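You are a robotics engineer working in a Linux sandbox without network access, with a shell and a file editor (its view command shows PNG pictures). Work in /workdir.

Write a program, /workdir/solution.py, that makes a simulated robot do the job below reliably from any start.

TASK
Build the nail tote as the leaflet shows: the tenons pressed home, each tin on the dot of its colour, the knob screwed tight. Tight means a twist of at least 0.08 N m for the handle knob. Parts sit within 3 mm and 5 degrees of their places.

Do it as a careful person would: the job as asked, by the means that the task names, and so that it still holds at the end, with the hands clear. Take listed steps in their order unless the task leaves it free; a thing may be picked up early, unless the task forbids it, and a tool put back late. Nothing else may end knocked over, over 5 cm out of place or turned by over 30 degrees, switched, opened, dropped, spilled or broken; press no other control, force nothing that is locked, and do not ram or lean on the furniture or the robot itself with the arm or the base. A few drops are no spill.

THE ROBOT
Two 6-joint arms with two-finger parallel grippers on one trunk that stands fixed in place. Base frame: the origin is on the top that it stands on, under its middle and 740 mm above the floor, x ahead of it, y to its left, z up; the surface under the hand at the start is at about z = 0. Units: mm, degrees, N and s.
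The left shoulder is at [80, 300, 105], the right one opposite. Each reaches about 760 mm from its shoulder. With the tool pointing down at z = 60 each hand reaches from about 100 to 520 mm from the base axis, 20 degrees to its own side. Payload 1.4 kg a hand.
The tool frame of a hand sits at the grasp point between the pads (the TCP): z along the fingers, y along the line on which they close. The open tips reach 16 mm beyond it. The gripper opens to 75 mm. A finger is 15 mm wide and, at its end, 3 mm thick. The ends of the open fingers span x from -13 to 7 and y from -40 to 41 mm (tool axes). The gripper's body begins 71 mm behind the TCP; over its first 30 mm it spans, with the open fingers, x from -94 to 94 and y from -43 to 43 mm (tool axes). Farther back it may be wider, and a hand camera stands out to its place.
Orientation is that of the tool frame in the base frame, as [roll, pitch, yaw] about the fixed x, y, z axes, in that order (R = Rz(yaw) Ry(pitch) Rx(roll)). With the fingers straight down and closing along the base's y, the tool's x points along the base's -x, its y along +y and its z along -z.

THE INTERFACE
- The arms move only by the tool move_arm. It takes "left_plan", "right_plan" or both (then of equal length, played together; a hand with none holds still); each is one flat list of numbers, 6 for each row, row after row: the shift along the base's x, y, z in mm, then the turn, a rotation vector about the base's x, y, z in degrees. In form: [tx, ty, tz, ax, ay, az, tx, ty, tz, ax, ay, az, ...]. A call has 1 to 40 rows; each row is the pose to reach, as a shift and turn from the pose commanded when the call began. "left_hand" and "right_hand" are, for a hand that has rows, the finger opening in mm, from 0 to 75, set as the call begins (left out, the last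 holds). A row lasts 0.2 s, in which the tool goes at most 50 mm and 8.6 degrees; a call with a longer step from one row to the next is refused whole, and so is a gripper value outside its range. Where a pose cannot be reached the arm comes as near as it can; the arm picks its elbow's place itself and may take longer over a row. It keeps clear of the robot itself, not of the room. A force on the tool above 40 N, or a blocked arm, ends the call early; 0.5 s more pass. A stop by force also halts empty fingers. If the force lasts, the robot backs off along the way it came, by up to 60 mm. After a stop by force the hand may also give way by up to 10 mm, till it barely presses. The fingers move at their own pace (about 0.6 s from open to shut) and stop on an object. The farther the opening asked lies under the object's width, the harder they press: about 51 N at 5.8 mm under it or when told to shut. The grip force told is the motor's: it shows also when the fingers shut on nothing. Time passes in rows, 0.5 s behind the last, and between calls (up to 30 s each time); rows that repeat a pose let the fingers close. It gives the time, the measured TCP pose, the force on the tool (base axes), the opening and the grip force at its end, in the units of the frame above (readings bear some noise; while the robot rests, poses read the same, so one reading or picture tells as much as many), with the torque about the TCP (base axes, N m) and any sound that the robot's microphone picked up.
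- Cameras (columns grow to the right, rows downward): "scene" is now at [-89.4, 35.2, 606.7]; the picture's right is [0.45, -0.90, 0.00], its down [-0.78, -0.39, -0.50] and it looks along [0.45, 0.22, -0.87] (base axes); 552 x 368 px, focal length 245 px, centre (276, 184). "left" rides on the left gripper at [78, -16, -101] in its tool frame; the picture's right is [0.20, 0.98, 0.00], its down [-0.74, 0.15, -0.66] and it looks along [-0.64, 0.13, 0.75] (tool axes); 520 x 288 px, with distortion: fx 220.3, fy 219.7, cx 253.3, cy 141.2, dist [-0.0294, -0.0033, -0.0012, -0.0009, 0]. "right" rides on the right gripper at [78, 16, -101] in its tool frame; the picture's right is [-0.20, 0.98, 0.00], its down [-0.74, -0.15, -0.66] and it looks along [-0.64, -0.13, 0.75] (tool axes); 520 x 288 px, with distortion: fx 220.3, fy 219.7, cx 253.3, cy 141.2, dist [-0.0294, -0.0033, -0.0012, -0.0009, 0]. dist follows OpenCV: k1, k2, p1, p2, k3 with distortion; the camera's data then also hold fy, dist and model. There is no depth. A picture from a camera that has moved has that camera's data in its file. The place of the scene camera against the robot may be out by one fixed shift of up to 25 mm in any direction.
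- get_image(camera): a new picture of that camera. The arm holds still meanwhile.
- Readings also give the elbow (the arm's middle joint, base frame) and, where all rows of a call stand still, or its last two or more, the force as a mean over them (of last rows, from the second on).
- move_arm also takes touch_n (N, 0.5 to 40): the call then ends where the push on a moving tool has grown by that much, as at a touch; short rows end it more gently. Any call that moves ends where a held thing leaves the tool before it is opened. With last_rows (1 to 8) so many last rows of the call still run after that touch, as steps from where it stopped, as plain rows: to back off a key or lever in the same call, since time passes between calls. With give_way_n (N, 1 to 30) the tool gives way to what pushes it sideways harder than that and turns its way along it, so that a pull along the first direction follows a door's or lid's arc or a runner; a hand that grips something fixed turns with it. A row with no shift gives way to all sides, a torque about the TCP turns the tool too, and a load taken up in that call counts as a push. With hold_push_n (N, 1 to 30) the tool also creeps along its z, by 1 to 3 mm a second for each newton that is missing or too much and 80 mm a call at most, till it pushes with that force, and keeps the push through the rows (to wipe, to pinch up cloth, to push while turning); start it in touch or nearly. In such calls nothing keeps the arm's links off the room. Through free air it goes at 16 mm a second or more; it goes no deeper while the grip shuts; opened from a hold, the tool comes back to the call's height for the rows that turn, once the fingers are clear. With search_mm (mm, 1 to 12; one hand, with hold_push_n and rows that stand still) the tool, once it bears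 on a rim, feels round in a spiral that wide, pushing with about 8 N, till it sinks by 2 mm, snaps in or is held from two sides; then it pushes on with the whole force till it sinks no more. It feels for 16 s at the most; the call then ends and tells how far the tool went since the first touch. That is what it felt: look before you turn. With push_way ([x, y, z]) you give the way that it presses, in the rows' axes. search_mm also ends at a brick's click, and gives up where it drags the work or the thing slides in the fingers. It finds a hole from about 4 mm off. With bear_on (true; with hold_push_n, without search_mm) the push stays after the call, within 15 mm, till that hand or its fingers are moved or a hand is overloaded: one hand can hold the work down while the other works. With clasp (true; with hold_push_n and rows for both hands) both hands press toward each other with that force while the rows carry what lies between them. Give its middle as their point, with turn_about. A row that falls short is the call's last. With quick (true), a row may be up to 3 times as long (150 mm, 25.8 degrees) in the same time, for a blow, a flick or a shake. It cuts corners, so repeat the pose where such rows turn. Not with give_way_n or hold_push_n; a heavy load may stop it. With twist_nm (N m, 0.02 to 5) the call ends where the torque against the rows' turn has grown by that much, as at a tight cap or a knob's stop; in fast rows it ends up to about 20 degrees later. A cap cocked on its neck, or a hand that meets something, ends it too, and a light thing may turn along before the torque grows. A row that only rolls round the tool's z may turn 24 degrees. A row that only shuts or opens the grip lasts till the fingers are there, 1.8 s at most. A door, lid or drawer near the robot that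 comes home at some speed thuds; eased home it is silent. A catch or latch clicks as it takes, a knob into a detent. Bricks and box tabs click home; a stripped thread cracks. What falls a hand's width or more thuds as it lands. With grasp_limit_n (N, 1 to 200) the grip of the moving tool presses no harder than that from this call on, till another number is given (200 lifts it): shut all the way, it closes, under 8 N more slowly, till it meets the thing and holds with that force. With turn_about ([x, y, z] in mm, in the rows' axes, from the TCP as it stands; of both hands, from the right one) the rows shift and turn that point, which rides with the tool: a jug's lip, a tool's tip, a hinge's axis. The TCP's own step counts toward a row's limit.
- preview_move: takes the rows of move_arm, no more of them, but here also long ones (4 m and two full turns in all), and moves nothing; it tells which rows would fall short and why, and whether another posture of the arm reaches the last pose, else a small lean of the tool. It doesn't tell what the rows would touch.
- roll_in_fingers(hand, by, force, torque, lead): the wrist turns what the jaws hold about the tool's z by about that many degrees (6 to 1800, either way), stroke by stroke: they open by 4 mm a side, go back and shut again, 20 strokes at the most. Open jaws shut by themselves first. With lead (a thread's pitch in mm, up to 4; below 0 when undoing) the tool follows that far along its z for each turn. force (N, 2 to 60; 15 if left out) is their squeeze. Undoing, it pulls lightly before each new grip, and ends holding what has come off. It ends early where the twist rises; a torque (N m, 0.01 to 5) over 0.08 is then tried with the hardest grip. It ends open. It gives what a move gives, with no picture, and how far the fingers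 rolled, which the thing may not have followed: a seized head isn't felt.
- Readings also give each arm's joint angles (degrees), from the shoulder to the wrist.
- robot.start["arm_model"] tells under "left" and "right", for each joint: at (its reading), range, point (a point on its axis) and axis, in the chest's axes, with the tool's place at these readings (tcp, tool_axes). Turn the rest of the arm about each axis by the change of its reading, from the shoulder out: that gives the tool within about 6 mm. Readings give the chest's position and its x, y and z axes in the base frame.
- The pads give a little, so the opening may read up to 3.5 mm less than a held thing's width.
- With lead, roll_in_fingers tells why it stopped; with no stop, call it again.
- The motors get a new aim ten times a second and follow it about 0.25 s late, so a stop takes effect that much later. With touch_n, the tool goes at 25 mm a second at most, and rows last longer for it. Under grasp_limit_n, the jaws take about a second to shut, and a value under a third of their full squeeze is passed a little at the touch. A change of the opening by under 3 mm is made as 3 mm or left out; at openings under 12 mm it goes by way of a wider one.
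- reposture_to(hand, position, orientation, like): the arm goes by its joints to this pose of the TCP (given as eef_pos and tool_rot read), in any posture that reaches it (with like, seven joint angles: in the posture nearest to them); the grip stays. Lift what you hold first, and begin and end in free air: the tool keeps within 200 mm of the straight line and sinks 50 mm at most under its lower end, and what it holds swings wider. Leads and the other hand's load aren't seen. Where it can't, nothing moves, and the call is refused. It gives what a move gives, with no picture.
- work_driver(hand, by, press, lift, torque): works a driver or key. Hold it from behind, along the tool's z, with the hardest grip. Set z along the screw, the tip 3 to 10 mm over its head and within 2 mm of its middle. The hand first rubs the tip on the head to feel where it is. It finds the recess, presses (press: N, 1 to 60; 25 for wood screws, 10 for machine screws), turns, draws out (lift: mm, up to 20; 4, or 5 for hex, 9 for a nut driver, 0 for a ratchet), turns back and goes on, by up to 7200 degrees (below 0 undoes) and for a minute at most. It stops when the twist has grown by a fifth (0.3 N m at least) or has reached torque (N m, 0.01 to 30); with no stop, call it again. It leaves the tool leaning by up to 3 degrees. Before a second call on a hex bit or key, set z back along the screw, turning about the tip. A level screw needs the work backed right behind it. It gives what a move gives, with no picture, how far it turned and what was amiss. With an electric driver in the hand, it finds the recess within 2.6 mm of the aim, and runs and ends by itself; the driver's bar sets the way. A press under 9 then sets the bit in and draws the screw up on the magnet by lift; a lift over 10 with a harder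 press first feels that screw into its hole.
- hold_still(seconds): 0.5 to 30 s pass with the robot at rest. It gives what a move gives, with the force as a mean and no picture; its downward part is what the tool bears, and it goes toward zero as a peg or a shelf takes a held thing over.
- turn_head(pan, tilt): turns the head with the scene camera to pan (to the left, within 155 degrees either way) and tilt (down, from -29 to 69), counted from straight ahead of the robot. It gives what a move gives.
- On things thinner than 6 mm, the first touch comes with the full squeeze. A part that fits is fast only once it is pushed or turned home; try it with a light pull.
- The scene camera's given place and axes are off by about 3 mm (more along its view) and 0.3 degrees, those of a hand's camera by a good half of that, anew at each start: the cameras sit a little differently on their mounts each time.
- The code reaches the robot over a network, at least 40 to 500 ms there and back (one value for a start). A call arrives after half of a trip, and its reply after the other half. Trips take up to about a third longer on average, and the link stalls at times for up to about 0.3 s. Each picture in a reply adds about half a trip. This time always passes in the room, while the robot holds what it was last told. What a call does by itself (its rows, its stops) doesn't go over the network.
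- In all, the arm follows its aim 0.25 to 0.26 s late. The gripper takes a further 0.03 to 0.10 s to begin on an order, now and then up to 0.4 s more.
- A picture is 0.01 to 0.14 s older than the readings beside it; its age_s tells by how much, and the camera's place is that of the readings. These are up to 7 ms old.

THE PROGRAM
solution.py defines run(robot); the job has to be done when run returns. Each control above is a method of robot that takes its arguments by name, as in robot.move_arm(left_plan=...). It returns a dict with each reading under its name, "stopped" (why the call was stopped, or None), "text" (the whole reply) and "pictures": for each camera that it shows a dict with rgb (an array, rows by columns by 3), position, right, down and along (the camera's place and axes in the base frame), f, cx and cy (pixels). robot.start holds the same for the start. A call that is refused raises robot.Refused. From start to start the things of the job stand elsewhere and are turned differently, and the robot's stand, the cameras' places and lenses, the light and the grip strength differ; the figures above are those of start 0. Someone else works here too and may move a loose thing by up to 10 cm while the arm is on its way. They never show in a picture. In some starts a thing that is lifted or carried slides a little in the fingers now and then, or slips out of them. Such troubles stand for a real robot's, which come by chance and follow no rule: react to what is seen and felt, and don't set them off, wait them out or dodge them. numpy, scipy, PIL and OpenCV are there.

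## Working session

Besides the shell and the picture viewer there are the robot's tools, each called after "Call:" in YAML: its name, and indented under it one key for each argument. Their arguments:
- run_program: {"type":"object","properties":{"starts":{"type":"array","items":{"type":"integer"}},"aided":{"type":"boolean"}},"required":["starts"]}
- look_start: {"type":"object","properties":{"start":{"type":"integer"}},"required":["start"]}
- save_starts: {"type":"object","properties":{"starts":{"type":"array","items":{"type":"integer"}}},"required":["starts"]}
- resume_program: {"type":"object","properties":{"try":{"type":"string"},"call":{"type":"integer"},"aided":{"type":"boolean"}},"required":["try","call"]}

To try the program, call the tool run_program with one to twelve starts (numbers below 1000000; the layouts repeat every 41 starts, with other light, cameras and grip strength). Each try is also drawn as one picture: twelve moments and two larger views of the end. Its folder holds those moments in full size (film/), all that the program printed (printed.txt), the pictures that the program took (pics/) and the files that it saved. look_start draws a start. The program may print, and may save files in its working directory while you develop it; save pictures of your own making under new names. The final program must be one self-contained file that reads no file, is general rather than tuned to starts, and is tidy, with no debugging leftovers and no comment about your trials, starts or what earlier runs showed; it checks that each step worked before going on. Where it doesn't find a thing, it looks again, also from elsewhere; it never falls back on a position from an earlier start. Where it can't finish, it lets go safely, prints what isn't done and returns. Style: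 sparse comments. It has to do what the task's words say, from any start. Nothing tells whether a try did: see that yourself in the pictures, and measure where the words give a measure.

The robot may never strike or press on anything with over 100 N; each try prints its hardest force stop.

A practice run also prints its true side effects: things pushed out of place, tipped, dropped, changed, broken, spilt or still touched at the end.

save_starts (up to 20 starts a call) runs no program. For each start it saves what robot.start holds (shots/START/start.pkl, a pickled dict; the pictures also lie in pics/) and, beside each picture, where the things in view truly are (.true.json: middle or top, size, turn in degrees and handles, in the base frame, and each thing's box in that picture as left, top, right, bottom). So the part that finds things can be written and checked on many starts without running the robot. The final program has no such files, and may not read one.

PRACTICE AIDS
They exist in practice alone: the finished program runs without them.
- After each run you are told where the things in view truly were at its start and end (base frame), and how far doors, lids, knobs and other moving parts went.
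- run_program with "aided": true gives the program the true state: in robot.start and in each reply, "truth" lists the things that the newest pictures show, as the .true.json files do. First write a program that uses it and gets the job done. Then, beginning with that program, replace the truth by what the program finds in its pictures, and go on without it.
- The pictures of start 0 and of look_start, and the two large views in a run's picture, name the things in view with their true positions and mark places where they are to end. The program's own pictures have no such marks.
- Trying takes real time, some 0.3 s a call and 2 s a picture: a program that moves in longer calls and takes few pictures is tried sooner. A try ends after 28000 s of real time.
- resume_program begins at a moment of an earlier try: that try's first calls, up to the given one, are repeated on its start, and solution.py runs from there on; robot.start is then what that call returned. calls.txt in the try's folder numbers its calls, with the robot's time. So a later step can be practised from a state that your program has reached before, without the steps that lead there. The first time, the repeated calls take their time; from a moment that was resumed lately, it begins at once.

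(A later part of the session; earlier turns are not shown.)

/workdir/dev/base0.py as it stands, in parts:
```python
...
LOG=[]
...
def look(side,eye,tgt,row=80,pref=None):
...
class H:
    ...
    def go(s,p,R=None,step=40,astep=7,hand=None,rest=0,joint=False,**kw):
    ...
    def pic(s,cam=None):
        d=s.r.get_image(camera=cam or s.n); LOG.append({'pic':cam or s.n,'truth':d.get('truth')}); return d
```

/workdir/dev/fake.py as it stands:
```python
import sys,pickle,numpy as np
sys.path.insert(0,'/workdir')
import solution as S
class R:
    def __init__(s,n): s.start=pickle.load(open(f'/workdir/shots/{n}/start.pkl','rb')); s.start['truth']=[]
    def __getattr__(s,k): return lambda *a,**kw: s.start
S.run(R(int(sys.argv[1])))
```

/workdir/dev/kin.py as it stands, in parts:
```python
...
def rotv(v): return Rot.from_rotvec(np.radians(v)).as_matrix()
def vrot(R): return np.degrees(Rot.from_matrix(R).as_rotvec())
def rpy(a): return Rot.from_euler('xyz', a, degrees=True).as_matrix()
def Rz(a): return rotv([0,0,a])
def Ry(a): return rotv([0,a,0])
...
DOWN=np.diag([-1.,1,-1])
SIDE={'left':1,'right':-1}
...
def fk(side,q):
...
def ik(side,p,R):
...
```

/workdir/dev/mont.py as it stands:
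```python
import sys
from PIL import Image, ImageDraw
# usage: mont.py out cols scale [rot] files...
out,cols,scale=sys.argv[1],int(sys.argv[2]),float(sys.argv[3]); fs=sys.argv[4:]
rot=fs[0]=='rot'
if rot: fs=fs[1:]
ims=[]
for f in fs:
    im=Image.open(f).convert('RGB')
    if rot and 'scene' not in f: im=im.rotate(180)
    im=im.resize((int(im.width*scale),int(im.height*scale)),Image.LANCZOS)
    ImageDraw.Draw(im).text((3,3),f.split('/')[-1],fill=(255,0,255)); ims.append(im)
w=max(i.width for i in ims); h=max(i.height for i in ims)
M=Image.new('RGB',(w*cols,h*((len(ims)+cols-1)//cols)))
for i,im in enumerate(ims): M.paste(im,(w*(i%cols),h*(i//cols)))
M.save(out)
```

View /tmp/a.png

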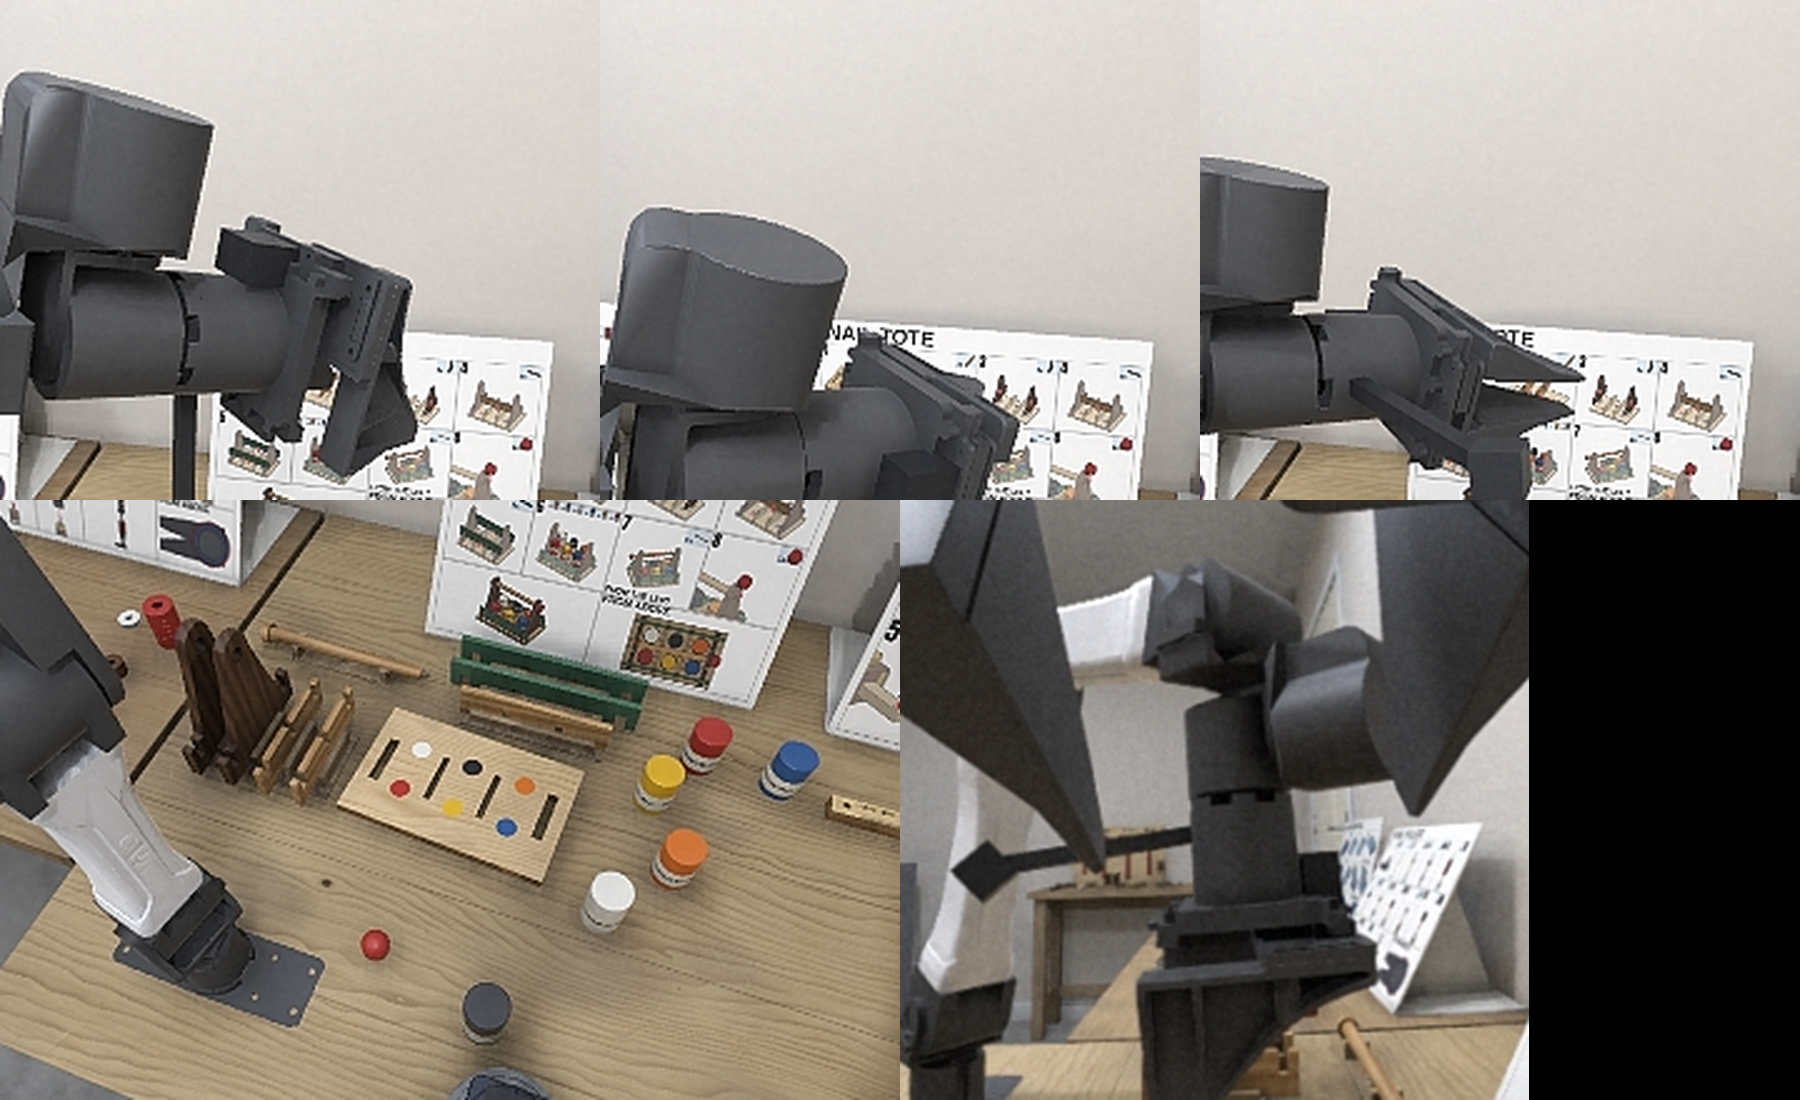

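```bash
cd /workdir/dev; cat > ex3.py <<'EOF'
def run(robot):
    L=H(robot,'left'); R=H(robot,'right')
    import io,contextlib
    out=[]
    for A,p in ((L,[300,100,110]),(R,[300,-100,110])):
      with contextlib.redirect_stdout(io.StringIO()):
        A.go([397,293*SIDE[A.n],140]); A.go(p,DOWN,joint=True)
        q0=ik(A.n,A.cp,A.cR); amp=np.array([1,1,1,2,2,2.])
        seq=list(np.arange(0,3.01,.25))+list(np.arange(2.75,-3.01,-.25))+list(np.arange(-2.75,0.1,.25))+[0,0,3,0,-3,0,1.5,0,-1.5,0]
        for k in seq:
            q=q0+amp*k*[1,1,-1,1,1,1]; P,RR,_=fk(A.n,q); A.go(P,RR)
            out.append((A.n,q,ik(A.n,A.p,A.R),A.q,A.d[A.n+'_ft_force'],A.d['clock']))
        A.go([397,293*SIDE[A.n],140],DOWN)
    pickle.dump(out,open('stair.pkl','wb'))
EOF
cat kin.py base0.py ex3.py > ../solution.py; python3 fake.py 1 2>&1| cut -c1-130 | tail -3
```

```text
(no output)
```

Call:
run_program:
  starts: [1]

```text
start 1: the program ran to its end; ended at 111 s after 124 calls; force stops 0; side effects: none; picture: runs/006_start1/film.png
truly, at the start (base frame, mm): tote floor middle [322.0, 139.0, 7.0], turned -94.0 degrees; long divider middle [435.0, 90.0, 24.0], turned -90.0 degrees; tote side middle [475.0, 90.0, 24.0], turned -90.0 degrees; tote side middle [515.0, 90.0, 24.0], turned -90.0 degrees; red nail tin middle [455.0, -103.0, 29.0], turned -8.0 degrees; yellow nail tin middle [385.0, -62.0, 29.0], turned -77.0 degrees; blue nail tin middle [452.0, -193.0, 29.0], turned 137.0 degrees; white nail tin middle [230.0, -38.0, 29.0], turned -170.0 degrees; black nail tin middle [89.0, 41.0, 29.0], turned -95.0 degrees; orange nail tin middle [301.0, -96.0, 29.0], turned -174.0 degrees; handle rod middle [459.0, 340.0, 22.0], turned 0.0 degrees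; cross divider middle [310.0, 297.0, 30.0], turned -90.0 degrees; cross divider middle [310.0, 339.0, 30.0], turned -90.0 degrees; tote end middle [310.0, 381.0, 87.0], turned -90.0 degrees; tote end middle [310.0, 423.0, 87.0], turned -90.0 degrees; handle knob middle [123.0, 161.0, 11.0], turned 96.0 degrees
truly, at the end (base frame, mm): tote floor middle [322.0, 139.0, 7.0], turned -94.0 degrees; long divider middle [435.0, 90.0, 24.0], turned -90.0 degrees; tote side middle [475.0, 90.0, 24.0], turned -90.0 degrees; tote side middle [515.0, 90.0, 24.0], turned -90.0 degrees; red nail tin middle [455.0, -103.0, 29.0], turned -8.0 degrees; yellow nail tin middle [385.0, -62.0, 29.0], turned -77.0 degrees; blue nail tin middle [452.0, -193.0, 29.0], turned 137.0 degrees; white nail tin middle [230.0, -38.0, 29.0], turned -170.0 degrees; black nail tin middle [89.0, 41.0, 29.0], turned -95.0 degrees; orange nail tin middle [369.0, -157.0, 29.0], turned -177.0 degrees; handle rod middle [459.0, 340.0, 22.0], turned 0.0 degrees; cross divider middle [310.0, 297.0, 30.0], turned -90.0 degrees; cross divider middle [310.0, 339.0, 30.0], turned -90.0 degrees; tote end middle [310.0, 381.0, 87.0], turned -90.0 degrees; tote end middle [310.0, 423.0, 87.0], turned -90.0 degrees; handle knob middle [123.0, 161.0, 11.0], turned 96.0 degrees
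```

```bash
cd /workdir/dev; python3 -c "import matplotlib" ; cat > plot.py <<'EOF'
import cv2,numpy as np
def plot(panels,cols,out='/tmp/a.png',w=420,h=260):
    rows=(len(panels)+cols-1)//cols; M=np.full((rows*h,cols*w,3),255,np.uint8)
    C=[(200,0,0),(0,0,220),(0,150,0),(150,0,150),(0,150,150),(0,0,0)]
    for i,(title,curves) in enumerate(panels):
        ox,oy=w*(i%cols),h*(i//cols)
        X=np.concatenate([c[0] for c in curves]);Y=np.concatenate([c[1] for c in curves])
        x0,x1,y0,y1=X.min(),X.max()+1e-6,Y.min(),Y.max()+1e-6
        f=lambda x,y:(int(ox+45+(x-x0)/(x1-x0)*(w-55)),int(oy+h-20-(y-y0)/(y1-y0)*(h-40)))
        for t in np.linspace(0,1,5):
            y=y0+t*(y1-y0); cv2.line(M,f(x0,y),f(x1,y),(225,225,225)); cv2.putText(M,'%.2f'%y,(ox,f(x0,y)[1]+4),0,.35,(0,0,0))
            x=x0+t*(x1-x0); cv2.putText(M,'%.1f'%x,(f(x,y0)[0]-12,oy+h-5),0,.35,(0,0,0))
        for k,c in enumerate(curves):
            P=[f(a,b) for a,b in zip(c[0],c[1])]
            if len(c)<3:
                for a,b in zip(P,P[1:]): cv2.line(M,a,b,C[k%6],1,cv2.LINE_AA)
            for a in P: cv2.circle(M,a,2,C[k%6],-1)
        cv2.putText(M,title,(ox+50,oy+13),0,.45,(0,0,0))
    cv2.imwrite(out,M)
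EOF
python3 -c "
import pickle,numpy as np
from plot import plot
o=pickle.load(open('../runs/006_start1/stair.pkl','rb'))
P=[]
for side in ('left','right'):
  c=np.array([x[1] for x in o if x[0]==side]); m=np.array([x[2] for x in o if x[0]==side])
  for j in range(6): P.append((side+' j%d'%(j+1),[(np.arange(len(c)),c[:,j]-c[0,j]),(np.arange(len(c)),m[:,j]-c[0,j])]))
  print((c-m)[[12,36,48]].round(2))
plot(P,4)
print(np.diff([x[5] for x in o])[:10])
"
```

```text
[[ 0.52  1.1  -1.22  0.81  0.79  0.93]
 [-0.52 -1.71  1.22 -1.15 -0.9  -1.15]
 [ 0.43  1.27 -1.44  0.9   0.72  1.03]]
[[ 0.65  1.1  -1.37  0.94  0.81  0.65]
 [-0.55 -1.31  0.65 -0.7  -0.93 -0.77]
 [ 0.39  1.21 -1.35  0.9   0.57  0.49]]
[0.8 0.8 0.9 0.9 0.8 1.  0.8 0.9 0.8 0.8]Traceback (most recent call last):
  File "<string>", line 1, in <module>
    import matplotlib
ModuleNotFoundError: No module named 'matplotlib'
```

View /tmp/a.png

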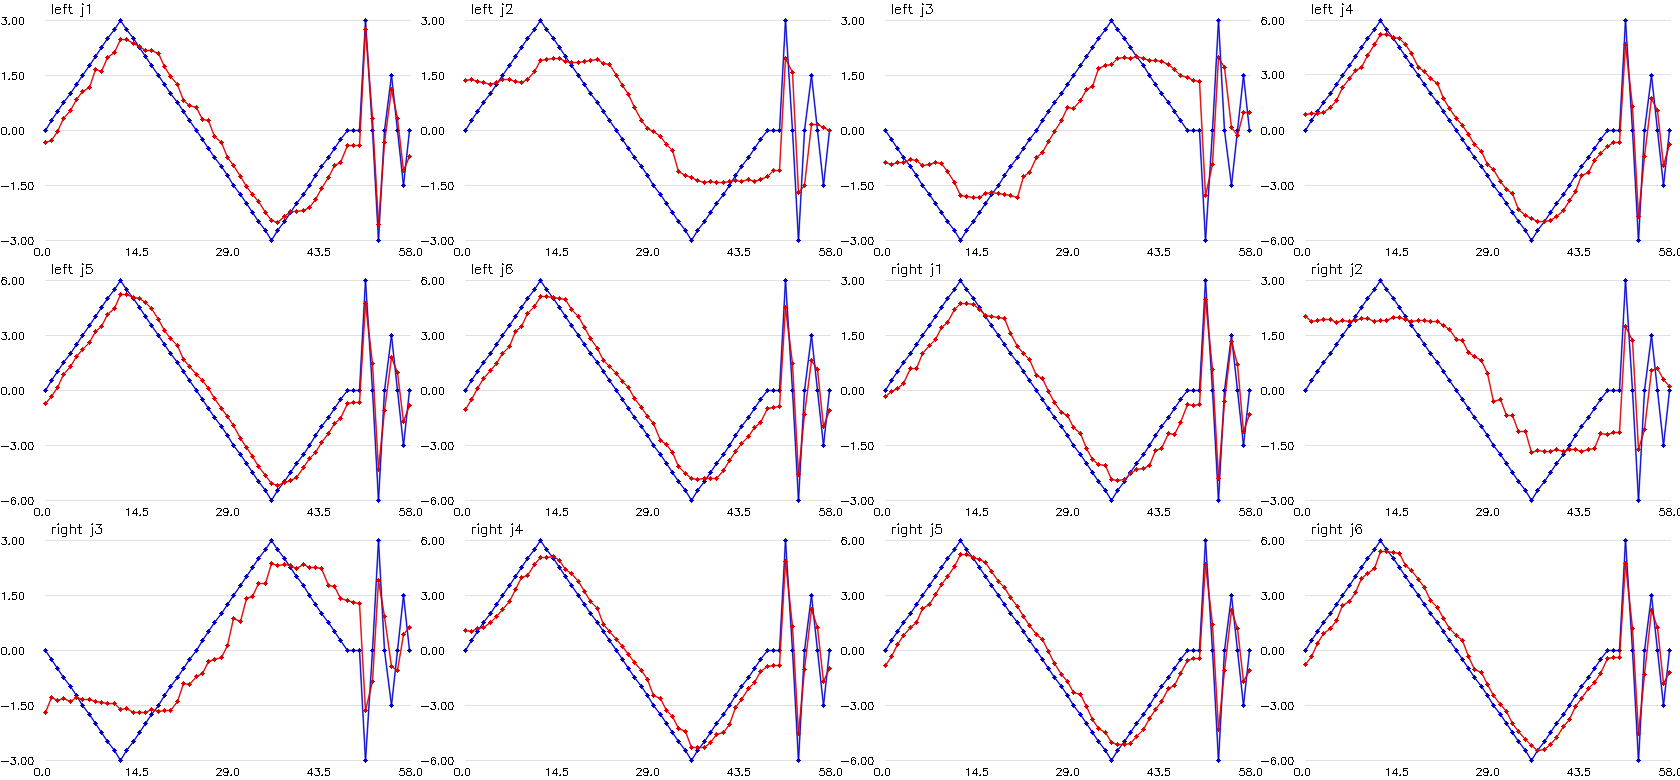

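```bash
cd /workdir/dev; cat >> base0.py <<'EOF'
    def log(s): LOG.append({'side':s.n,'cp':s.cp.copy(),'cR':s.cR.copy(),'d':{k:v for k,v in s.d.items() if k!='pictures'}})
    def to(s,p,R=None,n=3,**kw):
        R=s.cR if R is None else R
        band=np.array([.5,1.3,1.2,.9,.8,.9]); qd=ik(s.n,np.array(p,float),R)
        import io,contextlib
        with contextlib.redirect_stdout(io.StringIO()):
          for i in range(n):
            q=ik(s.n,s.p,s.R); e=qd-q; qc=ik(s.n,s.cp,s.cR)
            if i==0: qn=qd+np.sign(e)*band*np.clip(abs(e)/.3,0,1)
            else: qn=np.where(abs(e)<.15,qc,np.where(np.sign(e)==np.sign(qc-q),qc+e,qd+np.sign(e)*band))
            s.go(*fk(s.n,qn)[:2],**(kw if i==0 else {})); s.log()
        print(s.n[0],'to',p,s.p-p,vrot(s.R@R.T),s.d[s.n+'_gripper_width'],s.d['stopped'])
        s.wp,s.wR=np.array(p,float),R
    def grip(s,w,**kw):
        s.go(s.cp,hand=w,rest=3,**kw)
EOF
cat > ex4.py <<'EOF'
def run(robot):
    L=H(robot,'left'); R=H(robot,'right')
    R.go([397,-293,200],Ry(-20)@DOWN)
    L.go([397,293,140]); L.go([330,200,130])
    for w in (75,50,25,0): L.grip(w); L.pic()
    def show(c,dist,pics=((0,0,60),(25,25,60))):
        for dx,dz,row in pics:
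            R.go(*look('right',np.array(c)+[dx,-dist,dz+30],c,row),joint=True); R.pic()
    def dump(y):
        L.go([230,250,150],DOWN,joint=True); L.go([60,520,150],Rz(90)@DOWN,joint=True);L.go([-120+y,520,110],Rz(120)@DOWN,joint=True); L.grip(75)
        L.go([60,520,160],Rz(90)@DOWN,joint=True); L.go([230,250,160],DOWN,joint=True)
    L.grip(22); L.to([330,297,90],DOWN); L.pic(); L.to([330,297,44],DOWN); L.pic(); L.grip(0); L.pic()
    L.to([330,297,140],DOWN,1); L.to([320,100,150],DOWN,1,joint=True); L.pic()
    show([300,100,135],170); dump(0)
    L.grip(20); L.to([360,339,90],DOWN); L.pic(); L.to([360,339,44],DOWN); L.pic(); L.grip(0); L.pic()
    L.to([360,339,140],DOWN,1); dump(40)
    L.grip(30); L.to([310,381,200],Ry(-12)@DOWN); L.pic(); L.to([310,381,160],DOWN); L.to([310,381,125],DOWN); L.pic(); L.grip(0); L.pic()
    L.to([310,381,168],DOWN,1); L.to([280,100,165],DOWN,1,joint=True); L.pic()
    show([280,100,120],190,((0,-30,100),(0,0,60),(0,-30,10),(0,-30,170))); L.pic('scene')
    pickle.dump(LOG,open('log.pkl','wb'))
EOF
cat > fake.py <<'EOF'
import sys,pickle,numpy as np
sys.path.insert(0,'/workdir')
import solution as S
from scipy.spatial.transform import Rotation as Rot
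class R:
    def __init__(s,n): s.start=pickle.load(open(f'/workdir/shots/{n}/start.pkl','rb')); s.start['truth']=[]; s.d=dict(s.start)
    def move_arm(s,**kw):
        d=dict(s.d)
        for n in ('left','right'):
            if n+'_plan' in kw:
                r=np.array(kw[n+'_plan']).reshape(-1,6); assert len(r)<=40
                d[n+'_eef_pos']=list(np.array(d[n+'_eef_pos'])+r[-1,:3])
                d[n+'_tool_rot']=list(Rot.from_matrix(S.rotv(r[-1,3:])@S.rpy(d[n+'_tool_rot'])).as_euler('xyz',degrees=True))
        s.d=d; return d
    def __getattr__(s,k): return lambda *a,**kw: s.d
S.run(R(int(sys.argv[1])))
EOF
cat kin.py base0.py ex4.py > ../solution.py; python3 fake.py 1 2>&1| cut -c1-100 | grep -v "^l"
```

```text
r [ 397. -293.  200.] err [0. 0. 0.] [-0. -0.  0.] F [0.2, 0.3, 0.1] w 75.1 None []
r [300.9  57.6 181.4] err [-0.  0. -0.] [ 0. -0. -0.] F [0.2, 0.3, 0.1] w 75.1 None []
r [305.4  57.1 189.1] err [-0.  0. -0.] [ 0. -0. -0.] F [0.2, 0.3, 0.1] w 75.1 None []
r [280.4  37.5 137.2] err [-0.  0. -0.] [-0. -0. -0.] F [0.2, 0.3, 0.1] w 75.1 None []
r [279.2  37.2 168.8] err [-0. -0. -0.] [ 0. -0. -0.] F [0.2, 0.3, 0.1] w 75.1 None []
r [281.4  23.6 180.2] err [-0.  0.  0.] [0. 0. 0.] F [0.2, 0.3, 0.1] w 75.1 None []
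r [303.1  36.5 118.3] err [-0.  0.  0.] [ 0. -0.  0.] F [0.2, 0.3, 0.1] w 75.1 None []
```

```bash
cd /workdir/dev; sed -i 's/show(\[300,100,135\],170)/show([300,100,135],215)/; s/show(\[280,100,120\],190/show([280,100,120],225/' ex4.py; cat kin.py base0.py ex4.py > ../solution.py; python3 fake.py 1 2>&1| cut -c1-100 | grep -v "^l"
```

```text
r [ 397. -293.  200.] err [0. 0. 0.] [-0. -0.  0.] F [0.2, 0.3, 0.1] w 75.1 None []
r [299.5  11.9 186. ] err [-0. -0.  0.] [-0. -0.  0.] F [0.2, 0.3, 0.1] w 75.1 None []
r [309.5  12.5 197. ] err [ 0. -0.  0.] [ 0. -0. -0.] F [0.2, 0.3, 0.1] w 75.1 None []
r [280.4   2.5 137.2] err [ 0. -0. -0.] [ 0. -0. -0.] F [0.2, 0.3, 0.1] w 75.1 None []
r [279.6   1.7 171.8] err [ 0. -0.  0.] [ 0. -0. -0.] F [0.2, 0.3, 0.1] w 75.1 None []
r [281.4 -11.4 180.2] err [ 0. -0.  0.] [ 0. -0. -0.] F [0.2, 0.3, 0.1] w 75.1 None []
r [302.9   1.5 117. ] err [ 0. -0. -0.] [ 0. -0.  0.] F [0.2, 0.3, 0.1] w 75.1 None []
```

Call:
run_program:
  starts: [1]
  aided: true

```text
start 1: the program ran to its end; ended at 91 s after 79 calls; force stops 0; side effects: nt cross1 on the floor; nt cross2 on the floor; nt end1 is still touched; picture: runs/007_start1/film.png
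truly, at the start (base frame, mm): tote floor middle [322.0, 139.0, 7.0], turned -94.0 degrees; long divider middle [435.0, 90.0, 24.0], turned -90.0 degrees; tote side middle [475.0, 90.0, 24.0], turned -90.0 degrees; tote side middle [515.0, 90.0, 24.0], turned -90.0 degrees; red nail tin middle [455.0, -103.0, 29.0], turned -8.0 degrees; yellow nail tin middle [385.0, -62.0, 29.0], turned -77.0 degrees; blue nail tin middle [452.0, -193.0, 29.0], turned 137.0 degrees; white nail tin middle [230.0, -38.0, 29.0], turned -170.0 degrees; black nail tin middle [89.0, 41.0, 29.0], turned -95.0 degrees; orange nail tin middle [301.0, -96.0, 29.0], turned -174.0 degrees; handle rod middle [459.0, 340.0, 22.0], turned 0.0 degrees; cross divider middle [310.0, 297.0, 30.0], turned -90.0 degrees; cross divider middle [310.0, 339.0, 30.0], turned -90.0 degrees; tote end middle [310.0, 381.0, 87.0], turned -90.0 degrees; tote end middle [310.0, 423.0, 87.0], turned -90.0 degrees; handle knob middle [123.0, 161.0, 11.0], turned 96.0 degrees
truly, at the end (base frame, mm): tote floor middle [322.0, 139.0, 7.0], turned -94.0 degrees; long divider middle [435.0, 90.0, 24.0], turned -90.0 degrees; tote side middle [475.0, 90.0, 24.0], turned -90.0 degrees; tote side middle [515.0, 90.0, 24.0], turned -90.0 degrees; red nail tin middle [455.0, -103.0, 29.0], turned -8.0 degrees; yellow nail tin middle [385.0, -62.0, 29.0], turned -77.0 degrees; blue nail tin middle [452.0, -193.0, 29.0], turned 137.0 degrees; white nail tin middle [230.0, -39.0, 29.0], turned -171.0 degrees; black nail tin middle [89.0, 41.0, 29.0], turned -95.0 degrees; orange nail tin middle [301.0, -96.0, 29.0], turned -174.0 degrees; handle rod middle [459.0, 340.0, 22.0], turned 0.0 degrees; cross divider middle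 [-128.0, 513.0, -714.0], turned 33.0 degrees; tote end middle [274.0, 91.0, 125.0], turned -89.0 degrees; tote end middle [310.0, 423.0, 87.0], turned -90.0 degrees; handle knob middle [123.0, 161.0, 11.0], turned 96.0 degrees; nail tote leaflet middle [646.0, 58.0, 133.0], turned -89.0 degrees
] w 75.1 None []
r [309.5  12.5 197. ] err [6.1 1.  3. ] [ 1.2 -1.4 -1.7] F [-2.8, -1.7, -2.4] w 75.1 None []
l [230. 250. 150.] err [-0.9 -4.5  2.2] [-0.1  0.3  1.4] F [-0.1, 0.0, 0.7] w 7.0 None []
l [ 60. 520. 150.] err [ 1.9 -6.9 -1.2] [-1.   0.5  0.7] F [0.3, -3.4, -2.1] w 7.0 None []
l [-120.  520.  110.] err [ 2.8 -4.1 -0.9] [-0.9 -0.3  0.6] F [2.0, -1.9, -1.1] w 7.0 None []
l [-120.  520.  110.] err [ 1.9 -3.8 -0.8] [-0.7 -0.2  0.6] F [2.0, -2.1, -0.1] w 75.1 None ['heard: thud, thud']
l [ 60. 520. 160.] err [-2.  10.9 -1. ] [ 1.2  0.3 -0.9] F [1.1, 2.7, 2.3] w 75.1 None []
l [230. 250. 160.] err [4.4 1.1 0.2] [-0.6 -0.8 -0.6] F [2.4, -0.1, 1.8] w 75.1 None []
l [230. 250. 160.] err [ 3.5  0.4 -0.2] [-0.6 -0.6 -0.3] F [1.8, -0.9, 1.1] w 20.0 None []
l to [360, 339, 90] [-0.5 -0.1  2.1] [-0.  -0.1 -0.4] 20.0 None
l to [360, 339, 44] [1.4 0.4 2.6] [ 0.  -0.7  0.4] 20.0 None
l [364.1 339.3  56.8] err [-4.  -0.8 -9.7] [-0.5  1.6 -0.8] F [-0.2, -0.2, -0.1] w 7.4 None []
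l to [360, 339, 140] [7.  1.1 1.8] [ 0.2 -2.4 -0.1] 7.4 None
l [230. 250. 150.] err [4.5 2.6 1.3] [-0.2 -0.7 -1.8] F [0.8, 0.5, 1.1] w 7.4 None []
l [ 60. 520. 150.] err [ 0.4 -7.1 -2.6] [-0.9  0.5  0.6] F [-0.7, -3.0, -2.3] w 7.4 None []
l [-80. 520. 110.] err [ 3.6 -6.3 -1.1] [-0.7 -0.2  0.6] F [1.9, -3.7, -2.2] w 7.4 None []
l [-80. 520. 110.] err [ 2.5 -4.1 -0.4] [-0.6  0.   0.6] F [1.8, -3.3, -1.8] w 74.7 None ['heard: thud, thud']
l [ 60. 520. 160.] err [-2.1  0.  -7.6] [-0.9  0.2  0.2] F [0.8, -1.0, -2.2] w 74.7 None []
l [230. 250. 160.] err [ 6.2  0.2 -0.9] [-0.6 -0.7 -0.8] F [2.5, -0.3, 1.3] w 74.7 None []
l [230. 250. 160.] err [ 5.  -0.2 -1.4] [-0.6 -0.5 -0.7] F [3.0, 0.5, 1.8] w 30.0 None []
l to [310, 381, 200] [ 0.3 -0.8  0.7] [-0.  -0.3 -0.4] 30.0 None
l to [310, 381, 160] [ 0.4 -0.3  1.3] [ 0.1 -0.3  0. ] 30.0 None
l to [310, 381, 125] [ 1.7  0.9 -1. ] [ 0.  -0.2 -0. ] 30.0 None
l [311.8 381.4 124.5] err [-1.7 -2.5 -0.5] [-0.5 -0.6 -0. ] F [-2.0, -1.3, 0.3] w 11.5 None []
l to [310, 381, 168] [ 1.   0.5 -0.9] [ 0.   0.1 -0.1] 11.5 None
l to [280, 100, 165] [-1.8  1.7 -3.1] [ 0.4  0.9 -1.8] 11.5 None
r [280.4   2.5 137.2] err [ -5.9  -8.1 -11.6] [-2.7  2.5  1.4] F [3.0, -0.3, 0.8] w 75.1 None []
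r [279.6   1.7 171.8] err [ 1.8 -1.6 -9.7] [-0.2 -0.   0. ] F [0.2, -0.6, -2.0] w 75.1 None []
r [281.4 -11.4 180.2] err [  3.6  -1.5 -11.5] [-2.6  1.  -1.2] F [1.7, 2.3, 1.0] w 75.1 None []
r [302.9   1.5 117. ] err [-0.4  6.  -0.6] [1.1 1.8 1.8] F [0.9, 0.3, 2.3] w 75.1 None []
```

```bash
cd /workdir/runs/007_start1/pics; ls *.png | tr '\n' ' '; python3 /workdir/dev/mont.py /tmp/a.png 2 1.7 rot $(ls *_right.png | grep -v ^000 | sort); python3 /workdir/dev/mont.py /tmp/b.png 4 0.9 rot $(ls *_left.png | grep -v ^000 | sort)
```

```text
000_left.png 000_right.png 000_scene.png 005_left.png 008_left.png 010_left.png 013_left.png 018_left.png 023_left.png 025_left.png 029_left.png 032_right.png 034_right.png 048_left.png 053_left.png 055_left.png 070_left.png 078_left.png 081_left.png 084_left.png 086_right.png 089_right.png 091_right.png 093_right.png 095_scene.png 
```

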